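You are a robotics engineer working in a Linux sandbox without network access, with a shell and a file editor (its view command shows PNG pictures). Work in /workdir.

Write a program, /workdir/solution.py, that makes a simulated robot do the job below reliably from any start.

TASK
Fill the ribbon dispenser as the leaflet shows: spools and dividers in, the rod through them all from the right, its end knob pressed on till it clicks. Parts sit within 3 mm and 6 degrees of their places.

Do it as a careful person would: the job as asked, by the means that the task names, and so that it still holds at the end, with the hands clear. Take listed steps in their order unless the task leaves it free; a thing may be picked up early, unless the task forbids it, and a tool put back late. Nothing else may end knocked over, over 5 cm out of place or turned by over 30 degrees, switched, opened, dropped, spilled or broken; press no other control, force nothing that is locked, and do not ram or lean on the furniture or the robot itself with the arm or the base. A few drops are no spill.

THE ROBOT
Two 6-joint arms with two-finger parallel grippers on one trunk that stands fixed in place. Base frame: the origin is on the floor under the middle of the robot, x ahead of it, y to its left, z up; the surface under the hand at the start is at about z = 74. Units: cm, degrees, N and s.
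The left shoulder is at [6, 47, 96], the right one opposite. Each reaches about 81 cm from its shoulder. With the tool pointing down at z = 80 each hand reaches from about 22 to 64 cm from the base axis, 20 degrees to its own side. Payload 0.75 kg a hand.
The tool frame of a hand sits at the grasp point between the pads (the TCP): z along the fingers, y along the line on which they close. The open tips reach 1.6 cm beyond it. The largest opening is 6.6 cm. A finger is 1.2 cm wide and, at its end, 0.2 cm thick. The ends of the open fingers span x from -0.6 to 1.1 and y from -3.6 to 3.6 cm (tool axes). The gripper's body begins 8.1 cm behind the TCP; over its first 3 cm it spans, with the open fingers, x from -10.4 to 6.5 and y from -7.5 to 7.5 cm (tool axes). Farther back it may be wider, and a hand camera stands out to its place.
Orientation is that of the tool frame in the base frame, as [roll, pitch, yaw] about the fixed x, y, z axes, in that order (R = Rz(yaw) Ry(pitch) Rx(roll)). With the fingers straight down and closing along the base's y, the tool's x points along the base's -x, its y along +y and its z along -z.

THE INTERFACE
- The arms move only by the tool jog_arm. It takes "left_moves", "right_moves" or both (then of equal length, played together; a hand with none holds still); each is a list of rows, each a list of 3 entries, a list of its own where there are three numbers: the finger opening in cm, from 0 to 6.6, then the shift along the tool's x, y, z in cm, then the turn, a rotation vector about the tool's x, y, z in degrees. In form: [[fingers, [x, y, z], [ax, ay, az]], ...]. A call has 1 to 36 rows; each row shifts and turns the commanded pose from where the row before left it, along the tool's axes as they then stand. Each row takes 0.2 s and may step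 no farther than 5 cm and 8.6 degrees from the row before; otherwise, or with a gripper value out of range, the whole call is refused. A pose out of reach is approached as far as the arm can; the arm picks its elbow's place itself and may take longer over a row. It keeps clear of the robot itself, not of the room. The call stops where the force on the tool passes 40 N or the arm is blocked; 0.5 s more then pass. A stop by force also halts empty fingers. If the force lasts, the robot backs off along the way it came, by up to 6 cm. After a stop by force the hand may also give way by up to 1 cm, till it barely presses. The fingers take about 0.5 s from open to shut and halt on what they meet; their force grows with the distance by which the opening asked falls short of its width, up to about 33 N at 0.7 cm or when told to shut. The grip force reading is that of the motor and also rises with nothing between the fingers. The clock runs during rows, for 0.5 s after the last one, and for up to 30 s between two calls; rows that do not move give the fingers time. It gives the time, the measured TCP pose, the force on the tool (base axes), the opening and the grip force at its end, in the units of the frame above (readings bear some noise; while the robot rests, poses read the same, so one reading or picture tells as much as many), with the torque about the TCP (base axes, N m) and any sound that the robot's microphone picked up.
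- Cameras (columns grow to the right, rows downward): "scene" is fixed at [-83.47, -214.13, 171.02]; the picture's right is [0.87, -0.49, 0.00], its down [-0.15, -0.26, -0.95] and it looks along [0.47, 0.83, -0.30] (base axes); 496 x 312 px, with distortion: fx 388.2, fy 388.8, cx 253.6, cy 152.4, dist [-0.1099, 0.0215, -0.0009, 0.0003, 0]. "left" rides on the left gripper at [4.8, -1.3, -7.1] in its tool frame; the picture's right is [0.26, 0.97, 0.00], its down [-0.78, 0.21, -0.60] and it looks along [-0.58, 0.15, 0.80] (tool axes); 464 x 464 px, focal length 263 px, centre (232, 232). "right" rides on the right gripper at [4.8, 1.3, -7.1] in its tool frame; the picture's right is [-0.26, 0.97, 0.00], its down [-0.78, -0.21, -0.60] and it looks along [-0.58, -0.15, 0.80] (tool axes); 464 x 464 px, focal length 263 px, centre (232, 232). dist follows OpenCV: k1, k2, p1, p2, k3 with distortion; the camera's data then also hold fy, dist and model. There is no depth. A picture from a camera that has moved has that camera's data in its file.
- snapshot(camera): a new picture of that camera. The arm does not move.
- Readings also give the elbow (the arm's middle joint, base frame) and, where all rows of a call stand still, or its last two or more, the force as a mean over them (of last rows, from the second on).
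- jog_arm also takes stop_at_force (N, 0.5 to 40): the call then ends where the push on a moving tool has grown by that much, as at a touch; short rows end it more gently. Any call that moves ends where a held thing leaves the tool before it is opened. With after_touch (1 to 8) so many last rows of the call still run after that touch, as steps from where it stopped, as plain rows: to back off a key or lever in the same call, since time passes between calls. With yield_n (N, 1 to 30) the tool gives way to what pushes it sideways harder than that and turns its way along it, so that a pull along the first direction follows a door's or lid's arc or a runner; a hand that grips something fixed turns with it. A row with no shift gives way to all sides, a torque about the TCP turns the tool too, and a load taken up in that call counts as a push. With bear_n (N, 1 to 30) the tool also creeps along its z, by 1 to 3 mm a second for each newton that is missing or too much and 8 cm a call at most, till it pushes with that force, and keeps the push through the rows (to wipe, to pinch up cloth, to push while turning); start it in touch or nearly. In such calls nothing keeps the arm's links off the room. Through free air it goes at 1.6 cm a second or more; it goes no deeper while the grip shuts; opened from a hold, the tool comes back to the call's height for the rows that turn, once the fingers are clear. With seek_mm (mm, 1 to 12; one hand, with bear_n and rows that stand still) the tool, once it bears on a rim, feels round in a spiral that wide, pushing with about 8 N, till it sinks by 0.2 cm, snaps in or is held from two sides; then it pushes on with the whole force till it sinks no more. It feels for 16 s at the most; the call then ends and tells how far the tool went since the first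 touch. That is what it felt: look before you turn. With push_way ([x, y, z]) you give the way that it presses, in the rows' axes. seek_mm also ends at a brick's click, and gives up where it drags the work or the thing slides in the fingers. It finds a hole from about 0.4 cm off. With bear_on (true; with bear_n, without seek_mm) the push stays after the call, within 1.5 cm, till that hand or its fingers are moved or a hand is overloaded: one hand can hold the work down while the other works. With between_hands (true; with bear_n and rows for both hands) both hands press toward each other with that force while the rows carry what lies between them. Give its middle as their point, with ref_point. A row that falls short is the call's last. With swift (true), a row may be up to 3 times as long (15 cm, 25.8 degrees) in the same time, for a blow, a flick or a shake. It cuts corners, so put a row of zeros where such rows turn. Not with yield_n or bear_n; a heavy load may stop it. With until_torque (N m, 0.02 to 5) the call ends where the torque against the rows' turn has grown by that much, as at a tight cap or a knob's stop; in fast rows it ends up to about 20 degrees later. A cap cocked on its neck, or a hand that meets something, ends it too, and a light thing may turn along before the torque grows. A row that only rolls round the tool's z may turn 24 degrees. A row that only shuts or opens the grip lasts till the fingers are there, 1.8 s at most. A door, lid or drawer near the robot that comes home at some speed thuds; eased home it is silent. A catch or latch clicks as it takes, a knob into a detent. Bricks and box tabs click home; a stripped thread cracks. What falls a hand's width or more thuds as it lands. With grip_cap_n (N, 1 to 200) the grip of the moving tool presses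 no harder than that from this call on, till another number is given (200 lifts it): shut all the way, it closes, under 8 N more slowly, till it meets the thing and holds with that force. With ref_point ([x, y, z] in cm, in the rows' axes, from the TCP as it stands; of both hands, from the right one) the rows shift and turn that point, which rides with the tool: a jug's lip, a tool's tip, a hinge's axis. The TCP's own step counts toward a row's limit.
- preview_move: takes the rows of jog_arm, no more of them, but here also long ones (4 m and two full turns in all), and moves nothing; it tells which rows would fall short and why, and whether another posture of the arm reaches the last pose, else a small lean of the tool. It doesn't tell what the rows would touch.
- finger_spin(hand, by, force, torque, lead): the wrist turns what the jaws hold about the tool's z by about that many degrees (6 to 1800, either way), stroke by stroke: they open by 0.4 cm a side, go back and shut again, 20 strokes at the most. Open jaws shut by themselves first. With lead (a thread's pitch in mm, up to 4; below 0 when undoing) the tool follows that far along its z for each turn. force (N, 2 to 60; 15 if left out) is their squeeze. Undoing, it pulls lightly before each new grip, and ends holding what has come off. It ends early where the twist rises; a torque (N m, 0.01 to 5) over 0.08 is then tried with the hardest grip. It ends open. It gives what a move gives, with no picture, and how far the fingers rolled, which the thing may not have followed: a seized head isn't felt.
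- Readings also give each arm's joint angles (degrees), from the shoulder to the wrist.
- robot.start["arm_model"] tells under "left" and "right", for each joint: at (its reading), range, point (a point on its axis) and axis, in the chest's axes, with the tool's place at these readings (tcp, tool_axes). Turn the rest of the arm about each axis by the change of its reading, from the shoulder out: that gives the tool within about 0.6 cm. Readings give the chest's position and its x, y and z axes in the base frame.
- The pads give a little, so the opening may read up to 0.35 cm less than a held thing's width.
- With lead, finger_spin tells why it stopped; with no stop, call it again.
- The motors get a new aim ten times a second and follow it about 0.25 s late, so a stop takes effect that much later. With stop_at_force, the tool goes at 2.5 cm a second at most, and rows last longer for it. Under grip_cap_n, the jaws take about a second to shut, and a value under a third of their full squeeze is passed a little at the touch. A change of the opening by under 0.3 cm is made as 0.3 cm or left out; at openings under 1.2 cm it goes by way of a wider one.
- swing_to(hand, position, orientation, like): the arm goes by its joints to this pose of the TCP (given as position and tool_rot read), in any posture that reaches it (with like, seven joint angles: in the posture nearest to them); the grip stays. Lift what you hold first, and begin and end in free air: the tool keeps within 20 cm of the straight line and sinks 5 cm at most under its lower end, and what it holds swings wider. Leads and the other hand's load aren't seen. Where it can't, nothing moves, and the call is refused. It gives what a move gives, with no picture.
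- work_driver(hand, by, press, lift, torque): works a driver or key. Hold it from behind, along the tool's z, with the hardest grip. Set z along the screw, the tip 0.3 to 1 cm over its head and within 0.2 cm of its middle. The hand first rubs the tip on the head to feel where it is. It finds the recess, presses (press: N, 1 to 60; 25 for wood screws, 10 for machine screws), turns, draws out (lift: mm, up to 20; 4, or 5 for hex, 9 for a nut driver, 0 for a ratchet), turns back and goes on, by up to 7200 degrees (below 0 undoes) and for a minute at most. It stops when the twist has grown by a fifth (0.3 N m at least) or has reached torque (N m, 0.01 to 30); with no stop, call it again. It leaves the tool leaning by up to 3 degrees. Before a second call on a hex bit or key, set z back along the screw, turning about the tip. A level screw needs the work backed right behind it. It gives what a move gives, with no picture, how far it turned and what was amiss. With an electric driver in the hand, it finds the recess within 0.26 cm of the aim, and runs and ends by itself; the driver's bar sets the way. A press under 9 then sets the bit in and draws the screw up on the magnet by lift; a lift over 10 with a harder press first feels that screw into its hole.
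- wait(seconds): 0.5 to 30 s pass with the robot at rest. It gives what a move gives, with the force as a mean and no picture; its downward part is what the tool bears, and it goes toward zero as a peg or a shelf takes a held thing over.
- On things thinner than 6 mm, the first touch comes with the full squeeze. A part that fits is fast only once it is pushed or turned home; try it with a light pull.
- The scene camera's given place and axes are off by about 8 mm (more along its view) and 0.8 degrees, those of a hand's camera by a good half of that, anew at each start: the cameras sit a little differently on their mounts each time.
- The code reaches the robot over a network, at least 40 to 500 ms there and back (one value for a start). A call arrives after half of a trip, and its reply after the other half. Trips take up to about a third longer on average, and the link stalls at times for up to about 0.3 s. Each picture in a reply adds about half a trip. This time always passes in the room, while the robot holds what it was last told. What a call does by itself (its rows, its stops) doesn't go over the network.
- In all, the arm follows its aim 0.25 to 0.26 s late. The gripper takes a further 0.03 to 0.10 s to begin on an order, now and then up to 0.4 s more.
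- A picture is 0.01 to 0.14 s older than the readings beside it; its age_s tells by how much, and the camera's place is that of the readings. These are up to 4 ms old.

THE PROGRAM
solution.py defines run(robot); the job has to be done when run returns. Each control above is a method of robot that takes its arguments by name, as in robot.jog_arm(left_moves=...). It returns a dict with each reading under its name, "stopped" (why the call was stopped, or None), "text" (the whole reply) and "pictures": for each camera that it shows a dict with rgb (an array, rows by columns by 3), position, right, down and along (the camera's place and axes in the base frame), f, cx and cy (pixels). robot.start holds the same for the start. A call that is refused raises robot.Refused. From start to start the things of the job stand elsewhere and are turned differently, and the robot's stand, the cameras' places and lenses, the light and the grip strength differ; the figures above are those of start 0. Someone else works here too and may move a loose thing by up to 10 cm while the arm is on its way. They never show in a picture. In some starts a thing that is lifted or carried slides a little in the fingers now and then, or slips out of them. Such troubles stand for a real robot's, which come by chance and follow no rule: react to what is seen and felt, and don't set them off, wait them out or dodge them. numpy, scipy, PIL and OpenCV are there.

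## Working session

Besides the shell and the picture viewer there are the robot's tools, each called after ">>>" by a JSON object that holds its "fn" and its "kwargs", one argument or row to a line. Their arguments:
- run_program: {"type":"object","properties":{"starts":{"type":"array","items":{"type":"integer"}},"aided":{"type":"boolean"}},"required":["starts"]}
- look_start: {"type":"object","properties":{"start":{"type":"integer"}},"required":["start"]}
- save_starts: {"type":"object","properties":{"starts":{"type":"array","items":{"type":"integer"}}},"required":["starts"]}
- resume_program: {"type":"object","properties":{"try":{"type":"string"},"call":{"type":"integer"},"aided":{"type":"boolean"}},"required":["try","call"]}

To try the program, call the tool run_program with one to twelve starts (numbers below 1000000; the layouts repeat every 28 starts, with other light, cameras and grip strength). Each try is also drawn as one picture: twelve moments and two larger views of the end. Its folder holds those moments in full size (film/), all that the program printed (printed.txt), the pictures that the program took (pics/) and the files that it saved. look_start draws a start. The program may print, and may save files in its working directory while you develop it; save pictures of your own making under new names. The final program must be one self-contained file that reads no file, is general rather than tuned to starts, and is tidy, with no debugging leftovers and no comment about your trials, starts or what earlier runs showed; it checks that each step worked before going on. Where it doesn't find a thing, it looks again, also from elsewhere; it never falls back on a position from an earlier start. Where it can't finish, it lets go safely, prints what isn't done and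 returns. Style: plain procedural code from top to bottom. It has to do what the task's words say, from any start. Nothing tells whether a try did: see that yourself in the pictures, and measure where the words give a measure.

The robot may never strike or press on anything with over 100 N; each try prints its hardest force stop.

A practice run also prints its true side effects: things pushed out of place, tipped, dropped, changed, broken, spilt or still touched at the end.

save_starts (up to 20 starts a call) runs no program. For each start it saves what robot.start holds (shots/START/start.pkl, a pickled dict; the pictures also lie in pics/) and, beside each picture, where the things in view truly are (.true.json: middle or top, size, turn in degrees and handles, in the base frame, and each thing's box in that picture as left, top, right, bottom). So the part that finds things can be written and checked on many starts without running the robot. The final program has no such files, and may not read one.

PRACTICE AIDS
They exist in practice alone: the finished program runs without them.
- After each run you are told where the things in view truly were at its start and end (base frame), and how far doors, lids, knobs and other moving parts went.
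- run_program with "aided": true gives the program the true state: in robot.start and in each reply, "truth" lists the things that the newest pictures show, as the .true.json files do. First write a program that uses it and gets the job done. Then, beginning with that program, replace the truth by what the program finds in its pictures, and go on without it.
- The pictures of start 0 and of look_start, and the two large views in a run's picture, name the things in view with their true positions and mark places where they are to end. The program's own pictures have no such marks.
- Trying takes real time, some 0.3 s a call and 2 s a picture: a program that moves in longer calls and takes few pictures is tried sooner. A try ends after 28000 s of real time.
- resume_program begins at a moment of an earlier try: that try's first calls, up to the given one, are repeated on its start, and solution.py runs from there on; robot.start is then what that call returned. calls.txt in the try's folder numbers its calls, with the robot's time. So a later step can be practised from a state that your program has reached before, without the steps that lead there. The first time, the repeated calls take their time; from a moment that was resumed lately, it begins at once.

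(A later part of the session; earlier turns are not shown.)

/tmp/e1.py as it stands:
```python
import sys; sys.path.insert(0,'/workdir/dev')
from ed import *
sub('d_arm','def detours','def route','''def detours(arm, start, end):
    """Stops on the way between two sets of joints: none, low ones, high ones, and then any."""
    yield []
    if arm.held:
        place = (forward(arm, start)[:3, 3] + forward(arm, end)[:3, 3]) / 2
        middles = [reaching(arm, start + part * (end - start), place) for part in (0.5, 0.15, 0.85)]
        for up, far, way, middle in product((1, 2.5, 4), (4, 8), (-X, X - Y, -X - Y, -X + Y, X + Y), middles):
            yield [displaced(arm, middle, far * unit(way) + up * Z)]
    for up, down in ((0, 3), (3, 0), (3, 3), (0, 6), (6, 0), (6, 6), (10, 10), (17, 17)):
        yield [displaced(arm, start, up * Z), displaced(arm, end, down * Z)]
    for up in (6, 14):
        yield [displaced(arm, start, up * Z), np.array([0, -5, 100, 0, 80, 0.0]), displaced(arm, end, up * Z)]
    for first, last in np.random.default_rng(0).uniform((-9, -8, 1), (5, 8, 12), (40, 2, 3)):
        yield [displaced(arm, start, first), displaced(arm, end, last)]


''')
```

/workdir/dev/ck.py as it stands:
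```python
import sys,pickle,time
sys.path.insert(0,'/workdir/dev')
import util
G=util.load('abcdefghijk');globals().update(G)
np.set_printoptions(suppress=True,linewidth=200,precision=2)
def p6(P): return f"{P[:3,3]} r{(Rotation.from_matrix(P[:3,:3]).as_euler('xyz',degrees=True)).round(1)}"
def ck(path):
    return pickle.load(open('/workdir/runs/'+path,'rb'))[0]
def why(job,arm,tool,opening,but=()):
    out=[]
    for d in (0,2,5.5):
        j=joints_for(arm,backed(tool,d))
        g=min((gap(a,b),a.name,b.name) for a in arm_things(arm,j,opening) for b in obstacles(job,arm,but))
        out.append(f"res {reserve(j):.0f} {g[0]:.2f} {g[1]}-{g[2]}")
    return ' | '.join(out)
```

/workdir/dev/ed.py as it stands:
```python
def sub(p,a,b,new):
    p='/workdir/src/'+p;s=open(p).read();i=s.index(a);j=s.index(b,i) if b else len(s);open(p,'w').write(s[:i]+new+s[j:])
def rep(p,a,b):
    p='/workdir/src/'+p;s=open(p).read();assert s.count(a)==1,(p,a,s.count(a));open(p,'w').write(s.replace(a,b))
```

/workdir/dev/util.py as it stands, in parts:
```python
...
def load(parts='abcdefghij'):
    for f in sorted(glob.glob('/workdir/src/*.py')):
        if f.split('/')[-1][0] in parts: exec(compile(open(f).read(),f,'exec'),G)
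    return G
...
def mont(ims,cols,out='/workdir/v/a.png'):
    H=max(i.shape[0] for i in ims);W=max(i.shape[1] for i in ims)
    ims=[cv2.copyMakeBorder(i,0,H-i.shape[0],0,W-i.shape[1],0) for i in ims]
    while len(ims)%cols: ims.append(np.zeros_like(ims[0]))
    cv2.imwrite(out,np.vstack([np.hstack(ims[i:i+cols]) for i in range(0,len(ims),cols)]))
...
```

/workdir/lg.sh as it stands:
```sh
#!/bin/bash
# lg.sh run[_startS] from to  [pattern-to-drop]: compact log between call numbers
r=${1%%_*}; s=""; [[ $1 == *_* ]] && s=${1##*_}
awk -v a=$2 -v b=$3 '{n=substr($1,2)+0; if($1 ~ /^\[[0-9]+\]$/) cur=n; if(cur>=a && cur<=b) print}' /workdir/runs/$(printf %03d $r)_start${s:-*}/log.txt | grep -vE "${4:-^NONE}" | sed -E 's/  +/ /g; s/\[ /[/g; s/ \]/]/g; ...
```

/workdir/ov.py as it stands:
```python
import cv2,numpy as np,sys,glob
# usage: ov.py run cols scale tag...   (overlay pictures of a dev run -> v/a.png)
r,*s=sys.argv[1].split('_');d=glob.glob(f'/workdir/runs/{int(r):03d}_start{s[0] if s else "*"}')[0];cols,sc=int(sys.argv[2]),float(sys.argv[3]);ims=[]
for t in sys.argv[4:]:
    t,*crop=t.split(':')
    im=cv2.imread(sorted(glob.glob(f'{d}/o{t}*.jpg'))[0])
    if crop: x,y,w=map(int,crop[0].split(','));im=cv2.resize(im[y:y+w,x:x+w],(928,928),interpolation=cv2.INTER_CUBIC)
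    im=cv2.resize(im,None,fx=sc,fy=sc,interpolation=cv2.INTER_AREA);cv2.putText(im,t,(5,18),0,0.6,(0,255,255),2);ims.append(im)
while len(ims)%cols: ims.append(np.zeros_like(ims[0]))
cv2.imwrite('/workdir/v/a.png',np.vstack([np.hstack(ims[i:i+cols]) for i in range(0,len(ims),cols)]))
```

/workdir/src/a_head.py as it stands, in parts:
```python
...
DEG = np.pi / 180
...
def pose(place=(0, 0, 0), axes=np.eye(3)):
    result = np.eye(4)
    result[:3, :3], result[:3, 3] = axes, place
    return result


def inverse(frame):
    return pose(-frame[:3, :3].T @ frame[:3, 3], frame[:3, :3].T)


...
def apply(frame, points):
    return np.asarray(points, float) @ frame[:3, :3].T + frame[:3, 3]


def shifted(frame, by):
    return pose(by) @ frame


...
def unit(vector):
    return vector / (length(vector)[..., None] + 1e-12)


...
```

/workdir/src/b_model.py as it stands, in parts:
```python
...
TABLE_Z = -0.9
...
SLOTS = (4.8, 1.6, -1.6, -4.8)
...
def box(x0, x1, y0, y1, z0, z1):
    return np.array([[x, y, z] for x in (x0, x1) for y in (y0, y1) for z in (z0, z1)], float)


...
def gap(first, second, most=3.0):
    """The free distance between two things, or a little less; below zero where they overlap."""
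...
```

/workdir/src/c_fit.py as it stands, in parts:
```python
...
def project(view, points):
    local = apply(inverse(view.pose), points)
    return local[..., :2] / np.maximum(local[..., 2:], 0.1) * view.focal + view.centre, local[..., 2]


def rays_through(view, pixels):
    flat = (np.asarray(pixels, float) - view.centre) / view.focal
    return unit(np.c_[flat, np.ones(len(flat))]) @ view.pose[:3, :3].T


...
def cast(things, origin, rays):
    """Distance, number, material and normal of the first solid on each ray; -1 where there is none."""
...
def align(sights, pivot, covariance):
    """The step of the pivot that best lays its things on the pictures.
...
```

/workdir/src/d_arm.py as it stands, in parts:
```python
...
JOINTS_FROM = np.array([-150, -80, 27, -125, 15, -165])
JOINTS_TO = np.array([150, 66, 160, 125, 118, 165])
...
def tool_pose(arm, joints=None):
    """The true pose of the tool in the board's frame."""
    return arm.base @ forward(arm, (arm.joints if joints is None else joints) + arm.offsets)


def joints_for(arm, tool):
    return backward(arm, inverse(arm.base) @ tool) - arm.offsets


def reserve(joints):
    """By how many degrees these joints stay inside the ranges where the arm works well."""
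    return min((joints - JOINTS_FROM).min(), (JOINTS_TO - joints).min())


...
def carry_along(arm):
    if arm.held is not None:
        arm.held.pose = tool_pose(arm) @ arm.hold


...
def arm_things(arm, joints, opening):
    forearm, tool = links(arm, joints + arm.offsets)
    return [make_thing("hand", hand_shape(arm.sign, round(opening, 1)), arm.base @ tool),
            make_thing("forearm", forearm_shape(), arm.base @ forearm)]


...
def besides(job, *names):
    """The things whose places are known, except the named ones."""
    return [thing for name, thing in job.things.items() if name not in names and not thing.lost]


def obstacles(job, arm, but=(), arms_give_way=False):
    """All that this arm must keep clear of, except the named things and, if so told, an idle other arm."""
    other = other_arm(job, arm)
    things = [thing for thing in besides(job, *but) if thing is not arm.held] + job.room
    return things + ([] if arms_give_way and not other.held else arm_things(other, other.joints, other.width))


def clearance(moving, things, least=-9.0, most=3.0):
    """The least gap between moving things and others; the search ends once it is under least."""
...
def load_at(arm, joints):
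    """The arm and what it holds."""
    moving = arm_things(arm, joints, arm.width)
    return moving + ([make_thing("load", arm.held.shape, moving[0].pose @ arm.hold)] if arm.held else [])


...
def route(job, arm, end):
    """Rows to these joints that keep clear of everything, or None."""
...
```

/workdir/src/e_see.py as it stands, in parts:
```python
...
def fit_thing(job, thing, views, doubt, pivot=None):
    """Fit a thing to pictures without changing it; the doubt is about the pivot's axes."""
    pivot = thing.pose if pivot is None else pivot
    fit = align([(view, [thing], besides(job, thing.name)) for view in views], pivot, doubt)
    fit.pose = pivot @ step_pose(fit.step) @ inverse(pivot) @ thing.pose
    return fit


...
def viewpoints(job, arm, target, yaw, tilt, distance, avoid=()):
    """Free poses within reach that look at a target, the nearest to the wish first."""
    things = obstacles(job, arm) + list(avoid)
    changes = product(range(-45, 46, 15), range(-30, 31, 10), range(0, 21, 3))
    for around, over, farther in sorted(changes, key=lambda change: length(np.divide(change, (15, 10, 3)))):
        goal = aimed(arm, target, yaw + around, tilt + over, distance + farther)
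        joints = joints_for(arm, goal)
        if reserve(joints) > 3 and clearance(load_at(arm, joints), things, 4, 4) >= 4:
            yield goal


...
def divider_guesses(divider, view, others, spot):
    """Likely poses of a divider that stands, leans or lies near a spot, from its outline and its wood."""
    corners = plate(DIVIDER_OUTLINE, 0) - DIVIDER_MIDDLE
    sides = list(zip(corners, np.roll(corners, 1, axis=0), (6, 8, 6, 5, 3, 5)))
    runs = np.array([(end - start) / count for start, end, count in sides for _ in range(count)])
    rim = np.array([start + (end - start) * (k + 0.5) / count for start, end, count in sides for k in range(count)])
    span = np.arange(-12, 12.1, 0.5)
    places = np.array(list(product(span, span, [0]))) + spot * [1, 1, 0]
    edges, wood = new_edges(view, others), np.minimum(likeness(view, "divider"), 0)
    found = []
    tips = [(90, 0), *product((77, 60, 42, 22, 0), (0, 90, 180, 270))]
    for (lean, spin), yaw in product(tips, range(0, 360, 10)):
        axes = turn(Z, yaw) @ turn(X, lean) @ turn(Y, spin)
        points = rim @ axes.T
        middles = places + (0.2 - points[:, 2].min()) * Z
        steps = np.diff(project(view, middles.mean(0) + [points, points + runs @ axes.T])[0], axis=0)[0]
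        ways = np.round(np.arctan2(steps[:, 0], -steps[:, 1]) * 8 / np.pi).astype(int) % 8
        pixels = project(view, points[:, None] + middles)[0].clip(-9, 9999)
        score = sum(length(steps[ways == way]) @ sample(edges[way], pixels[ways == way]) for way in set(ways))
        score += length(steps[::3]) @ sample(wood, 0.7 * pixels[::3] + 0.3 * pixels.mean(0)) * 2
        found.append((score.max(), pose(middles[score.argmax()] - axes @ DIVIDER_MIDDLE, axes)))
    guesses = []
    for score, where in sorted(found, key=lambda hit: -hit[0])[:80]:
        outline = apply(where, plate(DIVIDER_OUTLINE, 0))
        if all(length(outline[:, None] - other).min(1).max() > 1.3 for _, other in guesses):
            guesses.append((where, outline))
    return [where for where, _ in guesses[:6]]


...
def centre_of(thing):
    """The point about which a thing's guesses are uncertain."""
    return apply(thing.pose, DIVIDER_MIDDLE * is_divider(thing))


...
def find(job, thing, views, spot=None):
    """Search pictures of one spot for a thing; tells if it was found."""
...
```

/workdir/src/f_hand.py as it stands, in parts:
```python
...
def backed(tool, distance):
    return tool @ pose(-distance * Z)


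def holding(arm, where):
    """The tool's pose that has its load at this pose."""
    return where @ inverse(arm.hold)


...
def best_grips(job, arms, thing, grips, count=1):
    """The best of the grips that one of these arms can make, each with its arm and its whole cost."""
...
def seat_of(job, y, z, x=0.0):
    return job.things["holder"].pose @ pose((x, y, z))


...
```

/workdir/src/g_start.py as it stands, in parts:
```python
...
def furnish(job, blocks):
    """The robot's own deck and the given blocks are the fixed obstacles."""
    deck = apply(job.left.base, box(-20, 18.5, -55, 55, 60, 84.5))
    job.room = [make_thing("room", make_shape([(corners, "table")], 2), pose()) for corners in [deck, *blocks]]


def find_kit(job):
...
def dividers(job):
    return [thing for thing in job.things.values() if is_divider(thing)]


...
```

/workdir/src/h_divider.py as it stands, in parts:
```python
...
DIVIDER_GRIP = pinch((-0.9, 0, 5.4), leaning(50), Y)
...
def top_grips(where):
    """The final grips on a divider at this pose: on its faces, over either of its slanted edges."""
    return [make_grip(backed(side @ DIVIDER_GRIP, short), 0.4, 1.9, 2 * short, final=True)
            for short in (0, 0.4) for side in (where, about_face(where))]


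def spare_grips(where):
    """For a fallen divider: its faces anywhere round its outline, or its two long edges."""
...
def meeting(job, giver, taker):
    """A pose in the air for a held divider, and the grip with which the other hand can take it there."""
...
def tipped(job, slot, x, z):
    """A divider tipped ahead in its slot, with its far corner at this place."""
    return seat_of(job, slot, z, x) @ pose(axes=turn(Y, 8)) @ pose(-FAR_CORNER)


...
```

```bash
cd /workdir/dev; sed -i "s/'d_arm'/'d_arm.py'/" /tmp/e1.py; python3 /tmp/e1.py; cat > q3.py <<'E'
from ck import *
def explain(job,arm,end):
    t=time.time();path=route(job,arm,end);t=time.time()-t
    P=np.array([(tool_pose(arm,j)@arm.hold)[:3,3] for j in path])
    print('  ',arm.side,f'{t:.1f}s rows',len(path),'top',P[:,2].max().round(1),'mid',P[len(P)//2],'minx',P[:,0].min().round(1))
for st,n in ((53,0),(53,2),(39,3),(39,0),(34,1),(54,1),(54,3)):
    job=ck(f'022_start{st}/ck_survey.pkl');L,R=job.left,job.right;D=dividers(job)
    for k in range(n): D[k].pose=pose((0,SLOTS[k],1.2))
    d=D[n];R.held=d;R.hold=inverse(DIVIDER_GRIP);R.width=.4;R.joints=joints_for(R,shifted(d.pose,2.6*Z)@DIVIDER_GRIP);carry_along(R)
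    w,g=meeting(job,R,L);L.joints=joints_for(L,backed(g.tool,10));L.width=1.5
    print(st,n,p6(w),'base',inverse(L.base)[:3,3]);explain(job,R,joints_for(R,holding(R,w)))
    R.joints=joints_for(R,backed(holding(R,w),7));R.held=None;L.held=d;L.hold=inverse(DIVIDER_GRIP);L.width=.4;L.joints=joints_for(L,g.tool);carry_along(L)
    hover=joints_for(L,holding(L,tipped(job,SLOTS[n],2.9,4.3)));R.width=6.6
    R.joints=joints_for(R,next(viewpoints(job,R,seat_of(job,SLOTS[n],4)[:3,3],70,30,24,avoid=load_at(L,hover))))
    explain(job,L,hover)
E
python3 q3.py
```

```text
53 0 [-8.5 -2.   2.3] r[ 0.  0. 90.] base [36.64 14.61 74.73]
   right 2.3s rows 37 top 12.6 mid [-2.11 -8.96 12.23] minx -8.6
   left 2.0s rows 30 top 7.3 mid [-11.18   4.7    6.02] minx -12.3
53 2 [-8.5 -2.   2.3] r[ 0.  0. 90.] base [36.64 14.61 74.73]
   right 2.4s rows 35 top 12.6 mid [ -2.03 -13.13  12.18] minx -8.6
   left 2.3s rows 32 top 7.4 mid [-10.78   0.22   6.08] minx -11.9
39 3 [-8.5 -2.   2.3] r[ 0.  0. 90.] base [46.86  4.32 74.89]
   right 2.2s rows 35 top 12.6 mid [ -1.6  -16.04  11.93] minx -8.5
   left 1.9s rows 31 top 7.3 mid [-9.83 -2.46  5.91] minx -10.4
39 0 [-8.5 -2.   2.3] r[ 0.  0. 90.] base [46.86  4.32 74.89]
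   right 2.1s rows 34 top 12.6 mid [-2.34 -9.06 11.8 ] minx -8.5
   left 1.5s rows 27 top 7.5 mid [-10.54   3.12   6.03] minx -10.8
34 1 [-8.5 -2.   2.3] r[ 0.  0. 90.] base [36.64  8.64 74.85]
   right 1.7s rows 31 top 6.6 mid [-10.33  -9.75   5.55] minx -10.6
   left 1.8s rows 31 top 7.4 mid [-11.63   1.97   6.35] minx -12.0
54 1 [-8.5 -2.   2.3] r[ 0.  0. 90.] base [36.78  3.54 74.9 ]
   right 1.6s rows 30 top 6.4 mid [-10.22 -10.83   5.03] minx -11.0
   left 1.7s rows 32 top 7.7 mid [-11.7    1.55   6.62] minx -11.9
54 3 [-8.5 -2.   2.3] r[ 0.  0. 90.] base [36.78  3.54 74.9 ]
   right 2.1s rows 35 top 12.6 mid [ -1.78 -15.72  11.97] minx -8.6
   left 1.9s rows 34 top 7.5 mid [-10.96  -2.74   6.53] minx -11.3
```

```bash
cd /workdir/dev; cat > q4.py <<'E'
from ck import *
from collections import Counter
def reason(job,arm,grip,things):
    if grip.tool[2,2]>-0.3: return 'up'
    st=[joints_for(arm,backed(grip.tool,d)) for d in (0.2,2,5.5)]+[joints_for(arm,shifted(grip.tool,4*Z))]
    sp=min(map(reserve,st))
    if sp<0:
        j=min(st,key=reserve);k=np.minimum(j-JOINTS_FROM,JOINTS_TO-j).argmin();return f'J{k+1}'+('lo' if j[k]<JOINTS_FROM[k] else 'hi')
    for j in st[:3]:
        g=min((gap(a,b),a.name,b.name) for a in arm_things(arm,j,grip.opening) for b in things)
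        if g[0]<0.1: return f'{g[1]}-{g[2]} {g[0]:.1f}'
    return 'ok'
if __name__=='__main__':
  for p in ('34/ck_t190','54/ck_t57','39/ck_t317','53/ck_t42','53/ck_t94','53/ck_t115'):
    job=ck(f'022_start{p}.pkl')
    for d in dividers(job):
        if abs(d.pose[2,2])<0.99:
            print(p,d.name,p6(d.pose),'mid',centre_of(d),'normal',d.pose[:3,1],'base',inverse(job.left.base)[:3,3],d.lost)
            last=d
    d=last
    for arm in job.arms.values():
        things=obstacles(job,arm,[d.name],arms_give_way=True)
        G=[*top_grips(d.pose),*spare_grips(d.pose)]
        for w in (0.4,6.2):
            print('    ',arm.side,w,dict(Counter(reason(job,arm,g,things) for g in G if g.width==w)))
E
python3 q4.py
```

```text
34/ck_t190 divider 3 [-14.9  -10.66   2.78] r[88.4 61.3 -0.3] mid [-14.83 -14.26   2.83] normal [0.88 0.02 0.48] base [36.53  8.52 74.88] False
     left 0.4 {'J3lo': 2, 'up': 46, 'J5hi': 4, 'J2hi': 16, 'hand-room -6.4': 2, 'hand-room -6.2': 1, 'hand-room -6.5': 1, 'J4lo': 4}
     left 6.2 {'up': 28, 'hand-divider 2 -2.4': 3, 'hand-divider 1 -2.4': 1, 'hand-holder -1.5': 2, 'hand-holder -1.7': 2, 'J2hi': 12, 'J5hi': 8}
     right 0.4 {'J4hi': 6, 'up': 46, 'J4lo': 8, 'forearm-room -4.1': 2, 'hand-room -4.0': 1, 'forearm-room -4.0': 1, 'J2hi': 6, 'J6hi': 4, 'hand-room -6.2': 1, 'hand-room -6.4': 1}
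     right 6.2 {'up': 28, 'J5hi': 8, 'J2hi': 8, 'hand-board -0.5': 5, 'hand-board -0.7': 3, 'hand-board -0.6': 1, 'hand-board -0.8': 2, 'hand-room -0.5': 1}
54/ck_t57 divider 1 [-14.08  10.78   2.56] r[84.4 69.5 -6.1] mid [-14.13   7.18   2.68] normal [ 0.94 -0.    0.35] base [36.73  3.42 74.8 ] False
     left 0.4 {'hand-room -3.4': 1, 'up': 46, 'hand-room -3.1': 1, 'J2hi': 2, 'J6lo': 6, 'hand-room -4.0': 6, 'hand-room -4.5': 1, 'hand-room -4.6': 1, 'J5lo': 4, 'J4lo': 4, 'J4hi': 4}
     left 6.2 {'up': 40, 'hand-board -1.6': 2, 'hand-holder -1.1': 1, 'hand-room -0.9': 1, 'J2hi': 1, 'hand-holder -2.1': 3, 'J5hi': 8}
     right 0.4 {'J5lo': 2, 'up': 46, 'J4lo': 4, 'J2hi': 20, 'J6hi': 2, 'hand-room -4.5': 1, 'hand-room -4.6': 1}
     right 6.2 {'up': 40, 'J2hi': 16}
39/ck_t317 divider 4 [-14.38 -12.55   2.85] r[ 91.6 -66.8 178.5] mid [-14.38  -8.95   2.81] normal [0.92 0.   0.39] base [46.72  4.29 74.62] False
     left 0.4 {'up': 42, 'J4hi': 6, 'J2hi': 24, 'J5lo': 2, 'J6hi': 2}
     left 6.2 {'up': 36, 'J5hi': 4, 'J2hi': 16}
     right 0.4 {'up': 42, 'J3lo': 2, 'J4lo': 8, 'J4hi': 4, 'J6hi': 3, 'J2hi': 10, 'J6lo': 5, 'hand-room -3.5': 1, 'hand-room -3.1': 1}
     right 6.2 {'up': 36, 'hand-board -0.6': 1, 'hand-board -1.0': 3, 'J2hi': 12, 'J5hi': 4}
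53/ck_t42 divider 1 [ -5.74 -11.52   1.14] r[89.5 19.3  2. ] mid [ -5.6  -15.12   1.17] normal [0.33 0.02 0.94] base [36.41 14.4  75.03] False
     left 0.4 {'up': 68, 'J2hi': 8}
     left 6.2 {'up': 28, 'hand-holder -1.0': 2, 'hand-holder -1.1': 4, 'hand-holder -0.5': 2, 'hand-holder -0.6': 1, 'hand-rod -0.0': 2, 'hand-holder -0.4': 1, 'hand-rod -0.1': 4, 'J3lo': 8, 'J2hi': 4}
     right 0.4 {'up': 68, 'J2hi': 8}
     right 6.2 {'up': 28, 'J5hi': 4, 'J3lo': 8, 'hand-rod -0.1': 10, 'hand-rod -0.0': 6}
53/ck_t94 divider 1 [ -5.74 -11.52   1.14] r[89.5 19.3  2. ] mid [ -5.6  -15.12   1.17] normal [0.33 0.02 0.94] base [36.49 14.38 75.04] False
53/ck_t94 divider 2 [9.86 4.9  2.97] r[ 96.6 -46.  170.8] mid [10.14  8.48  2.69] normal [ 0.72 -0.    0.69] base [36.49 14.38 75.04] False
     left 0.4 {'up': 46, 'J4hi': 10, 'J2hi': 6, 'hand-room -4.0': 2, 'hand-holder -1.7': 2, 'J6lo': 2, 'hand-room -3.6': 2, 'hand-room -3.2': 2, 'J4lo': 4}
     left 6.2 {'up': 28, 'J5hi': 8, 'J2hi': 12, 'J3lo': 4, 'hand-leaflet -0.3': 1, 'hand-leaflet -0.5': 1, 'hand-leaflet -0.6': 1, 'hand-leaflet -0.7': 1}
     right 0.4 {'up': 46, 'J2hi': 30}
     right 6.2 {'up': 28, 'J2hi': 8, 'J3lo': 12, 'J5hi': 8}
53/ck_t115 divider 1 [ -5.74 -11.52   1.14] r[89.5 19.3  2. ] mid [ -5.6  -15.12   1.17] normal [0.33 0.02 0.94] base [36.5  14.38 75.05] False
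53/ck_t115 divider 2 [9.86 4.9  2.97] r[ 96.6 -46.  170.8] mid [10.14  8.48  2.69] normal [ 0.72 -0.    0.69] base [36.5  14.38 75.05] False
53/ck_t115 divider 3 [-14.33  -1.99   2.53] r[87.4 66.  -2.6] mid [-14.34  -5.59   2.6 ] normal [0.91 0.   0.41] base [36.5  14.38 75.05] False
     left 0.4 {'hand-room -3.9': 2, 'up': 46, 'J2hi': 7, 'J6lo': 3, 'hand-room -4.0': 8, 'hand-room -4.3': 1, 'hand-room -4.4': 1, 'J4lo': 4, 'J4hi': 4}
     left 6.2 {'up': 32, 'hand-holder -1.8': 12, 'J2hi': 4, 'J5hi': 8}
     right 0.4 {'J5lo': 2, 'up': 46, 'J4lo': 4, 'J4hi': 4, 'J6hi': 2, 'hand-room -4.5': 1, 'hand-room -4.6': 1, 'J2hi': 16}
     right 6.2 {'up': 32, 'J5hi': 4, 'J2hi': 16, 'hand-divider 1 -1.8': 3, 'hand-divider 1 -1.7': 1}
```

```bash
cd /workdir; for a in "34 150 195" "54 30 60" "39 290 320"; do set -- $a; echo == $1; W=170 ./lg.sh 22_$1 $2 $3 '  move|rows w|^\[[0-9]+\] look|locate holder' | tail -n 14; done; ls runs/022_start*/find*
```

```text
== 34
[186] best_guess divider 3 12 True [-11.02 -4.3 0.65] r[99.2 -7.9 -47.9]
[186] find divider 3 True [-11.02 -4.3 0.65] r[99.2 -7.9 -47.9]
[186] truth [([-13.7, -6.9, 0.1], -180.0, 99)]
[190] best_guess divider 3 1 False 
[190] best_guess divider 3 12 True [-14.9 -10.66 2.78] r[88.4 61.3 -0.3]
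[190] find divider 3 True [-14.9 -10.66 2.78] r[88.4 61.3 -0.3]
[190] truth [([-13.7, -6.9, 0.1], -180.0, 99)]
[190] best_grips divider 3 0
[190] === checkpoint t190 call 190 real 308 cpu 104 sim 445.9
[190] Trouble: the divider 3 cannot be gripped where it is 
[190] === checkpoint div2 call 190 real 308 cpu 104 sim 445.9
[190] best_grips divider 4 1 right cost 0.97 w 0.4 o 1.9 final True [6.87 -28.52 6.68] r[179.8 50. 179.8]
[193] locate divider 4 True share 0.82 sup 117 step [0.01 -0.01 0.01] [0.03 -0.01 0.04] -> [8.79 -28.51 0.01] r[0.2 -0. 0.]
[195] locate divider 4 True share 0.82 sup 118 step [-0.04 0.01 -0.01] [-0. -0. -0.07] -> [8.76 -28.51 -0.] r[0.2 -0. -0.1]
== 54
[47] Trouble: the divider 1 slipped out of the left hand [-8.75 -2.09 10.5] r[0.1 -1. -91.3]
[53] best_guess divider 1 12 True [-9.14 -2.37 0.21] r[89.9 -0.3 -90.9]
[53] find divider 1 True [-9.14 -2.37 0.21] r[89.9 -0.3 -90.9]
[53] truth [([-12.9, -2.3, 0.2], -179.0, 90)]
[57] best_guess divider 1 1 False 
[57] best_guess divider 1 12 True [-14.08 10.78 2.56] r[84.4 69.5 -6.1]
[57] find divider 1 True [-14.08 10.78 2.56] r[84.4 69.5 -6.1]
[57] truth [([-12.9, -2.3, 0.2], -179.0, 90)]
[57] best_grips divider 1 0
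[57] === checkpoint t57 call 57 real 114 cpu 51 sim 132.1
[57] Trouble: the divider 1 cannot be gripped where it is 
[57] === checkpoint div0 call 57 real 114 cpu 51 sim 132.1
[57] best_grips divider 2 1 right cost 0.95 w 0.4 o 1.9 final True [6.86 -19.55 6.68] r[179.5 50. 179.6]
[60] locate divider 2 True share 0.76 sup 115 step [-0. 0.01 0.] [-0.02 0.02 -0.] -> [8.77 -19.5 0.] r[0.3 0. 0.]
== 39
[306] wait {'seconds': 0.5} 
[307] === checkpoint t307 call 307 real 412 cpu 122 sim 620.6
[307] Trouble: the divider 4 slipped out of the left hand [-1.65 -4.6 19.53] r[3.8 14.5 -8.]
[313] best_guess divider 4 12 True [-9.74 -19.02 3.07] r[90.1 -72. 176.7]
[313] find divider 4 True [-9.74 -19.02 3.07] r[90.1 -72. 176.7]
[313] truth [([16.8, -1.5, -0.7], 52.0, 90)]
[317] best_guess divider 4 1 False 
[317] best_guess divider 4 12 True [-14.38 -12.55 2.85] r[91.6 -66.8 178.5]
[317] find divider 4 True [-14.38 -12.55 2.85] r[91.6 -66.8 178.5]
[317] truth [([16.8, -1.5, -0.7], 52.0, 90)]
[317] best_grips divider 4 0
[317] === checkpoint t317 call 317 real 448 cpu 149 sim 651.6
[317] Trouble: the divider 4 cannot be gripped where it is 
[317] === checkpoint div3 call 317 real 448 cpu 149 sim 651.6
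runs/022_start34/find051.pkl
runs/022_start34/find135.pkl
runs/022_start34/find186.pkl
runs/022_start34/find190.pkl
runs/022_start34/find208.pkl
runs/022_start39/find051.pkl
runs/022_start39/find135.pkl
runs/022_start39/find199.pkl
runs/022_start39/find313.pkl
runs/022_start39/find317.pkl
runs/022_start53/find038.pkl
runs/022_start53/find060.pkl
runs/022_start53/find073.pkl
runs/022_start53/find085.pkl
runs/022_start53/find090.pkl
runs/022_start53/find094.pkl
runs/022_start53/find111.pkl
runs/022_start53/find150.pkl
runs/022_start53/find154.pkl
runs/022_start54/find053.pkl
runs/022_start54/find057.pkl
runs/022_start54/find075.pkl
runs/022_start54/find160.pkl
runs/022_start54/find164.pkl
runs/022_start54/find168.pkl
runs/022_start54/find202.pkl
```

```bash
cd /workdir; W=200 ./lg.sh 22_54 48 57 'rows w' | head -20;  W=200 ./lg.sh 22_34 183 190 'rows w' | head; ls runs/022_start54/o05*; python3 ov.py 22_54 4 0.45 051l 053l 055l 057l
```

```text
[48] move right miss [-0.19 0.08 0.12] 0.5 tip [-8.19 -29.92 16.12]
[50] move left miss [-0.2 0.43 -0.62] 1.5 tip [-17.9 -1.82 20.52]
[51] look 051l share 0.71 sup 639 step [-0.01 -0.01 -0.03] [0.08 -0.03 -0.02] tool [-17.81 -1.85 22.11] r[178.5 7.7 174.4]
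[52] move left miss [0.14 0.07 0.03] 0.8 tip [-18.38 10.26 16.4]
[53] look 053l share 0.67 sup 541 step [-0.02 0.01 -0.01] [0.05 -0.05 0.01] tool [-18.67 10.7 17.92] r[179.2 30.1 125.1]
[53] best_guess divider 1 12 True [-9.14 -2.37 0.21] r[89.9 -0.3 -90.9]
[53] find divider 1 True [-9.14 -2.37 0.21] r[89.9 -0.3 -90.9]
[53] truth [([-12.9, -2.3, 0.2], -179.0, 90)]
[54] move left miss [-0.15 0.03 -0.18] 1.0 tip [-19.07 -2.2 14.37]
[55] look 055l share 0.69 sup 574 step [-0.06 0.01 -0.03] [0.02 -0.04 -0.01] tool [-18.95 -2.21 15.99] r[179.7 7.2 174.4]
[56] move left miss [0.02 0.03 -0.] 0.3 tip [-16.92 2.91 14.32]
[57] look 057l share 0.68 sup 526 step [0. 0.01 -0.02] [-0.05 -0.03 0.02] tool [-16.86 2.88 15.94] r[179.9 9.7 124.9]
[57] best_guess divider 1 1 False 
[57] best_guess divider 1 12 True [-14.08 10.78 2.56] r[84.4 69.5 -6.1]
[57] find divider 1 True [-14.08 10.78 2.56] r[84.4 69.5 -6.1]
[57] truth [([-12.9, -2.3, 0.2], -179.0, 90)]
[57] best_grips divider 1 0
[57] === checkpoint t57 call 57 real 114 cpu 51 sim 132.1
[57] Trouble: the divider 1 cannot be gripped where it is 
[57] === checkpoint div0 call 57 real 114 cpu 51 sim 132.1
[183] move left miss [-0.19 0.13 -0.52] 1.0 tip [-17.07 -2.39 20.]
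[184] look 184l share 0.81 sup 698 step [-0.02 0.02 0.] [0.01 -0.01 -0.04] tool [-16.98 -2.42 21.64] r[179.1 7.7 174.5]
[185] move left miss [0.19 0.19 0.08] 0.8 tip [-17.84 9.54 16.14]
[186] look 186l share 0.77 sup 581 step [-0.03 0.01 0.02] [0.01 -0.04 -0.03] tool [-18.09 9.97 17.69] r[179.7 30.3 125.6]
[186] best_guess divider 3 12 True [-11.02 -4.3 0.65] r[99.2 -7.9 -47.9]
[186] find divider 3 True [-11.02 -4.3 0.65] r[99.2 -7.9 -47.9]
[186] truth [([-13.7, -6.9, 0.1], -180.0, 99)]
[187] move left miss [-0.16 0.01 -0.28] 0.7 tip [-19.27 -6.91 13.52]
[188] look 188l share 0.80 sup 538 step [-0.01 0.02 -0.02] [-0. -0.02 0.04] tool [-19.16 -6.91 15.15] r[179.8 7.5 174.6]
[189] move left miss [-0.04 0.07 0.] 0.3 tip [-20.19 1.07 14.67]
runs/022_start54/o051l.jpg
runs/022_start54/o053l.jpg
runs/022_start54/o055l.jpg
runs/022_start54/o057l.jpg
```

View /workdir/v/a.png

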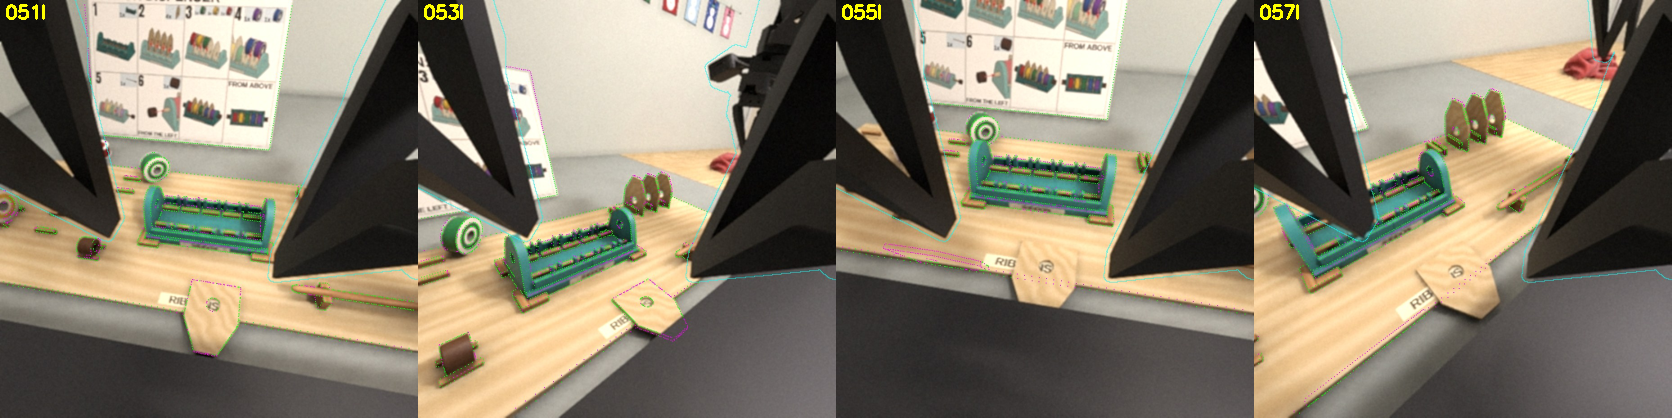

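```bash
cd /workdir; ls -t dev | head -30; cat dev/util.py | head -60
```

```text
q4.py
q3.py
ed.py
q2.py
hooks.py
dd.py
att.py
q1.py
ck.py
main.py
res.py
r4.py
k2.py
k1.py
r3.py
r2.py
__pycache__
r1.py
t9.py
t10.py
t8.py
util.py
cams.pkl
t7.py
t6.py
t5.pkl
t5.py
sysid.py
t4.py
t3.py
import sys,glob,pickle,json,time
import numpy as np,cv2
G={}
def load(parts='abcdefghij'):
    for f in sorted(glob.glob('/workdir/src/*.py')):
        if f.split('/')[-1][0] in parts: exec(compile(open(f).read(),f,'exec'),G)
    return G
def overlay(view,things,s=2,others=(),gain=1.25,g=None):
    g=g or G
    im=np.clip(cv2.resize(view.rgb[...,::-1],None,fx=s,fy=s,interpolation=cv2.INTER_CUBIC)*gain,0,255).astype(np.uint8)
    m=cv2.resize(view.free,None,fx=s,fy=s,interpolation=cv2.INTER_NEAREST)
    im[cv2.morphologyEx(m,cv2.MORPH_GRADIENT,np.ones((2,2)))>0]=(255,255,0)
    if things:
        e=g['visible_edges'](view,list(things),list(others))
        if len(e.points)>=4:
            off,sc=g['match_edges'](view,e,2)
            for u,o,c in zip((e.pixels+.5)*s-.5,off,sc):
                u=u.round().astype(int); im[u[1]:u[1]+2,u[0]:u[0]+2]=(0,255,0) if c>.2 and abs(o)<1 else (255,0,255)
    return im[::-1,::-1].copy()
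def mont(ims,cols,out='/workdir/v/a.png'):
    H=max(i.shape[0] for i in ims);W=max(i.shape[1] for i in ims)
    ims=[cv2.copyMakeBorder(i,0,H-i.shape[0],0,W-i.shape[1],0) for i in ims]
    while len(ims)%cols: ims.append(np.zeros_like(ims[0]))
    cv2.imwrite(out,np.vstack([np.hstack(ims[i:i+cols]) for i in range(0,len(ims),cols)]))
def truth(s):
    T={}
    for c in ('scene','left','right'):
        for t in json.load(open(f'/workdir/shots/{s}/pics/000_{c}.true.json'))['things']:
            if t['name']!='spool divider': T[t['name']]=t
    return T
def start_view(s,h='left'):
    d=pickle.load(open(f'/workdir/shots/{s}/start.pkl','rb'));v=G['make_view'](d['pictures'][h])
    _,_,mount,true,share=[o for o in pickle.load(open('/workdir/dev/cams.pkl','rb')) if o[0]==s and o[1]==h][0]
    v.pose=true@mount
    for side in (1,-1):
        for c in G['finger_corners'](side,6.6): G['hide'](v,G['apply'](true,c),3)
    return v,np.array(truth(s)['ribbon holder']['centre'])*[1,1,0]+[0,0,74.9]
```

```bash
cd /workdir/dev; cat > q5.py <<'E'
from ck import *
ims=[]
for p in ('54/find057','34/find190','54/find168','53/find111'):
    job,name,views,spot,tr=pickle.load(open(f'/workdir/runs/022_start{p}.pkl','rb'))
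    for v in views:
        im=np.clip(v.rgb[...,::-1]*1.6,0,255).astype(np.uint8).copy()
        P=apply(job.left.base,[[18.5,y,84.5] for y in np.arange(-55,55,.5)])
        u,dp=project(v,P)
        for q in u[dp>1]: cv2.circle(im,q.round().astype(int).tolist(),1,(0,0,255),-1)
        ims.append(im[::-1,::-1][150:].copy())
util.mont(ims,4)
E
python3 q5.py
```

```text
(no output)
```

View /workdir/v/a.png

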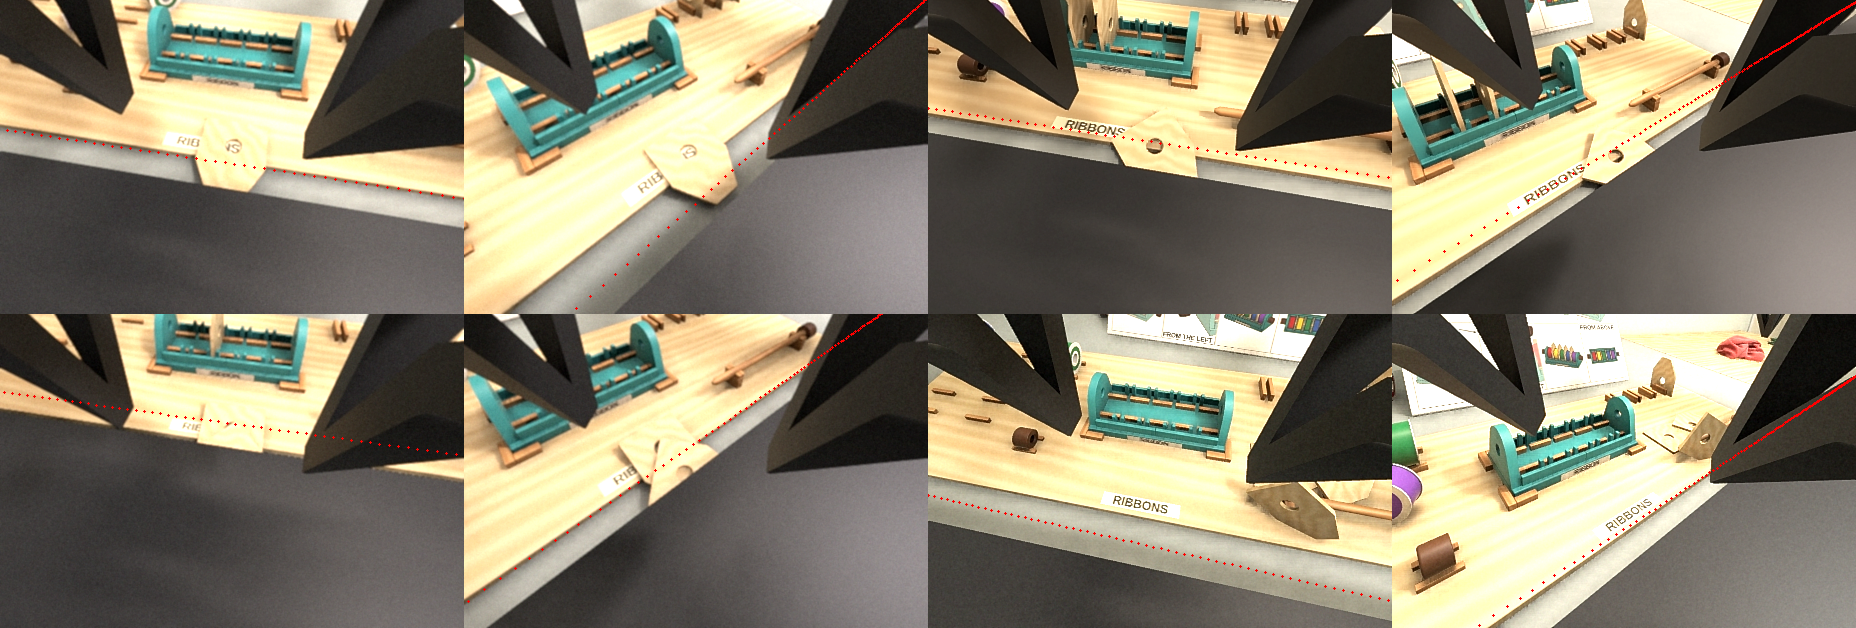

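```bash
cd /workdir/dev; cat > q6.py <<'E'
from ck import *
import glob
A=[];b=[]
for p in sorted(glob.glob('/workdir/runs/022_start*/find*.pkl')):
    job,name,views,spot,tr=pickle.load(open(p,'rb'))
    for v in views:
        C=inverse(job.left.base)@v.pose
        L=v.features[...,0]
        pts=[]
        for c in range(150,440,10):
            col=L[3:300,c]
            if col[:3].mean()>v.white[0]-1.2: continue
            d=col[4:]-col[:-4];k=np.flatnonzero(d>0.55)
            if len(k) and v.free[k[0]+5,c]:
                k=k[0]+d[k[0]:k[0]+6].argmax();pts.append((c,k+5))
        if len(pts)<10: continue
        r=rays_through(v,pts)@job.left.base[:3,:3]
        ang=np.arctan2(r[:,0],-r[:,2])/DEG
        if np.percentile(ang,80)-np.percentile(ang,20)>2: continue
        a=np.median(ang)
        print(p[-20:],C[:3,3],f'{a:.1f} {ang.std():.1f} x at 84.5: {C[0,3]+np.tan(a*DEG)*(C[2,3]-84.5):.1f}')
        A.append([np.cos(a*DEG),np.sin(a*DEG)]);b.append(C[0,3]*np.cos(a*DEG)+C[2,3]*np.sin(a*DEG))
A=np.array(A);b=np.array(b);s=np.linalg.lstsq(A,b,rcond=None)[0];print(s,(A@s-b).round(1))
E
python3 q6.py | tail -n 22
```

```text
_start34/find051.pkl [ 11.37  12.15 103.4 ] 17.4 6.9 x at 84.5: 17.3
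_start34/find190.pkl [11.24  0.8  96.93] 24.9 0.1 x at 84.5: 17.0
_start34/find190.pkl [10.83 15.12 96.63] 27.0 0.1 x at 84.5: 17.0
_start53/find060.pkl [ 16.63   5.79 103.49] 13.2 4.1 x at 84.5: 21.1
_start53/find111.pkl [ 13.62  10.64 103.41] 10.7 0.2 x at 84.5: 17.2
_start53/find154.pkl [11.56 11.24 97.1 ] 23.4 0.2 x at 84.5: 17.0
_start53/find154.pkl [10.93 25.46 96.81] 25.7 0.6 x at 84.5: 16.9
_start54/find053.pkl [ 13.4    0.38 103.06] 12.4 0.1 x at 84.5: 17.5
_start54/find057.pkl [12.31  0.14 97.03] 21.6 0.1 x at 84.5: 17.3
_start54/find160.pkl [ 11.13   0.13 103.17] 18.4 1.3 x at 84.5: 17.4
_start54/find168.pkl [ 9.25 -0.31 96.58] 33.4 0.2 x at 84.5: 17.2
_start54/find168.pkl [12.34  9.59 96.53] 22.2 0.1 x at 84.5: 17.3
_start54/find202.pkl [ 13.87  -0.51 103.34] 10.8 0.1 x at 84.5: 17.5
[18.65 81.41] [ 0.4  0.2  0.  -3.1  0.9  0.3  0.3  0.5  0.1  0.3 -0.5  0.1  0.6]
```

```bash
cd /workdir/dev; cat > /tmp/e1.py <<'E'
import sys; sys.path.insert(0,'/workdir/dev')
from ed import *
rep('g_start.py','box(-20, 18.5, -55, 55, 60, 84.5))','box(-20, 17.7, -55, 55, 60, 84.5))')
rep('g_start.py','''for corners in [deck, *blocks]]
''','''for corners in [deck, *blocks]]
    job.deck = job.room[0]
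''')
rep('e_see.py','''    fit = align([(view, [thing], besides(job, thing.name)) for view in views], pivot, doubt)''','''    fit = align([(view, [thing], besides(job, thing.name) + [job.deck]) for view in views], pivot, doubt)''')
rep('e_see.py','''        if reserve(joints) > 3 and clearance(load_at(arm, joints), things, 4, 4) >= 4:
            yield goal''','''        eye = apply(goal, arm.mount[:3, 3])
        hidden = cast([job.deck], eye, unit(target - [(4, 0, 2)] - eye))[1][0] >= 0
        if reserve(joints) > 3 and not hidden and clearance(load_at(arm, joints), things, 4, 4) >= 4:
            yield goal''')
rep('e_see.py','''        found.append((score.max(), pose(middles''','''        score[np.abs(unit(middles - view.pose[:3, 3]) @ axes[:, 1]) < 0.3] = -np.inf
        found.append((score.max(), pose(middles''')
E
python3 /tmp/e1.py; cat > q7.py <<'E'
from ck import *
import glob
from multiprocessing import Pool
def one(p):
    job,name,views,spot,tr=pickle.load(open(p,'rb'))
    furnish(job,[box(-24, 58, -70, 57, -9, TABLE_Z), box(58, 70, -70, 57, 0, 70), box(-24, 58, 57, 70, 0, 70)])
    th=job.things[name];t=time.time();F=[]
    f0=G['fit_thing']
    def ft(*a):
        f=f0(*a);F.append(f);return f
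    G['fit_thing']=ft
    r=find(job,th,views,spot);G['fit_thing']=f0
    b=max(F,key=lambda f:f.merit)
    s=f"{p[18:-4]} {name} {r} {time.time()-t:.0f}s sh {b.share:.2f} sup {b.support:.0f} mid {apply(b.pose,3.9*Z)} tilt {np.arccos(b.pose[2,2])/DEG:.0f} truth {tr}"
    if r:
        g=best_grips(job,list(job.arms.values()),th,[*top_grips(th.pose),*spare_grips(th.pose)])
        s+=' grip '+(f'{g[0].arm.side} {g[0].width} {g[0].cost:.1f}' if g else 'NONE')
    return s
with Pool(2) as P:
    for s in P.imap(one,sorted(glob.glob(sys.argv[1]))): print(s)
E
OMP_NUM_THREADS=1 python3 q7.py '/workdir/runs/022_start*/find*.pkl'
```

```text
start34/find051 divider 1 True 12s sh 0.57 sup 64 mid [-10.09   8.15   0.15] tilt 90 truth [([-10.0, 8.2, 0.2], -175.0, 90)] grip left 6.2 4.8
start34/find135 divider 2 True 12s sh 0.81 sup 197 mid [-8.21 -2.24  3.92] tilt 0 truth [([-8.1, -2.2, 3.9], 0.0, 0)] grip left 0.4 1.2
start34/find186 divider 3 True 11s sh 0.68 sup 88 mid [-13.81  -6.95   0.04] tilt 99 truth [([-13.7, -6.9, 0.1], -180.0, 99)] grip left 6.2 4.1
start34/find190 divider 3 False 13s sh 0.36 sup 23 mid [-14.1   -5.14   2.1 ] tilt 86 truth [([-13.7, -6.9, 0.1], -180.0, 99)]
start34/find208 divider 4 True 12s sh 0.69 sup 103 mid [ -2.66 -17.97   0.19] tilt 89 truth [([-13.7, -6.9, 0.1], -180.0, 99), ([-2.6, -17.9, 0.2], -141.0, 90)] grip right 6.2 4.1
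start39/find051 divider 1 True 12s sh 0.70 sup 128 mid [-5.18 -2.55  2.27] tilt 58 truth [([-5.2, -2.6, 2.2], 0.0, 59)] grip right 6.2 3.0
start39/find135 divider 2 True 11s sh 0.83 sup 195 mid [-8.3  -2.35  3.91] tilt 0 truth [([-8.2, -2.3, 3.9], 0.0, 0)] grip left 0.4 1.1
start39/find199 divider 3 True 11s sh 0.79 sup 126 mid [-8.99 -7.48  0.52] tilt 92 truth [([-8.9, -7.4, 0.6], 159.0, 94)] grip right 6.2 4.1
start39/find313 divider 4 False 11s sh 0.28 sup 26 mid [ 6.6  -7.66  2.69] tilt 89 truth [([16.8, -1.5, -0.7], 52.0, 90)]
start39/find317 divider 4 True 11s sh 0.54 sup 60 mid [ -9.6  -17.65   2.56] tilt 85 truth [([16.8, -1.5, -0.7], 52.0, 90)] grip NONE
start53/find038 divider 1 True 11s sh 0.48 sup 68 mid [ -5.57 -15.43   1.09] tilt 90 truth [([-5.6, -15.4, 1.4], 2.0, 90)] grip NONE
start53/find060 divider 2 False 10s sh 0.41 sup 29 mid [ -6.74 -16.04   2.32] tilt 56 truth [([-4.7, -16.0, 0.2], -88.0, 90), ([-4.1, -22.5, 0.4], -89.0, 93)]
start53/find073 divider 2 False 11s sh 0.36 sup 64 mid [-11.11 -25.25   2.65] tilt 94 truth [([-4.7, -16.0, 0.2], -88.0, 90), ([-4.1, -22.5, 0.4], -89.0, 93)]
start53/find085 divider 2 False 10s sh 0.33 sup 65 mid [-13.02 -23.72   2.74] tilt 93 truth [([-4.7, -16.0, 0.2], -88.0, 90), ([-4.1, -22.5, 0.4], -89.0, 93)]
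start53/find090 divider 2 False 10s sh 0.33 sup 44 mid [6.44 5.3  2.69] tilt 90 truth [([-4.7, -16.0, 0.2], -88.0, 90), ([-4.1, -22.5, 0.4], -89.0, 93)]
start53/find094 divider 2 True 11s sh 0.62 sup 88 mid [10.2  -1.71  2.61] tilt 90 truth [([-4.7, -16.0, 0.2], -88.0, 90), ([-4.1, -22.5, 0.4], -89.0, 93)] grip NONE
start53/find111 divider 3 False 11s sh 0.35 sup 57 mid [-10.47 -14.63   3.51] tilt 86 truth [([-4.7, -16.0, 0.2], -88.0, 90), ([-4.1, -22.5, 0.4], -89.0, 93), ([-10.8, -15.4, 3.0], -19.0, 120)]
start53/find150 divider 4 True 12s sh 0.78 sup 175 mid [-13.44  -1.84   0.08] tilt 96 truth [([-4.7, -16.0, 0.2], -88.0, 90), ([-4.1, -22.5, 0.4], -89.0, 93), ([-13.4, -1.9, 0.1], -180.0, 96)] grip NONE
start53/find154 divider 4 True 11s sh 0.69 sup 46 mid [-13.62  -1.84   0.4 ] tilt 93 truth [([-4.7, -16.0, 0.2], -88.0, 90), ([-4.1, -22.5, 0.4], -89.0, 93), ([-10.8, -15.4, 3.0], -19.0, 120), ([-13.4, -1.9, 0.1], -180.0, 96)] grip NONE
start54/find053 divider 1 True 11s sh 0.64 sup 96 mid [-13.04  -2.31   0.22] tilt 90 truth [([-12.9, -2.3, 0.2], -179.0, 90)] grip right 6.2 3.9
start54/find057 divider 1 True 12s sh 0.51 sup 86 mid [-13.05  -2.32   0.25] tilt 90 truth [([-12.9, -2.3, 0.2], -179.0, 90)] grip left 6.2 4.3
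start54/find075 divider 2 True 11s sh 0.71 sup 114 mid [-12.98  -2.5    0.33] tilt 91 truth [([-12.9, -2.3, 0.2], -179.0, 90), ([-4.5, -13.5, 0.2], 124.0, 90)] grip right 6.2 3.7
start54/find160 divider 3 False 12s sh 0.24 sup 28 mid [-10.14  -2.07   0.35] tilt 91 truth [([-12.9, -2.1, 0.2], -180.0, 101), ([-16.0, -3.0, 0.0], -180.0, 98)]
start54/find164 divider 3 True 13s sh 0.60 sup 120 mid [-16.02  -2.98   0.01] tilt 98 truth [([-12.9, -2.1, 0.2], -180.0, 101), ([-16.0, -3.0, 0.0], -180.0, 98)] grip NONE
start54/find168 divider 3 False 12s sh 0.22 sup 39 mid [-14.18  -3.61   3.56] tilt 94 truth [([-12.9, -2.1, 0.2], -180.0, 101), ([-16.0, -3.0, 0.0], -180.0, 98)]
start54/find202 divider 4 True 12s sh 0.59 sup 140 mid [-8.63 -2.06  4.21] tilt 2 truth [([-12.9, -2.1, 0.2], -180.0, 101), ([-16.0, -3.0, 0.0], -180.0, 98), ([-8.5, -2.1, 3.9], 0.0, 0)] grip left 0.4 1.3
```

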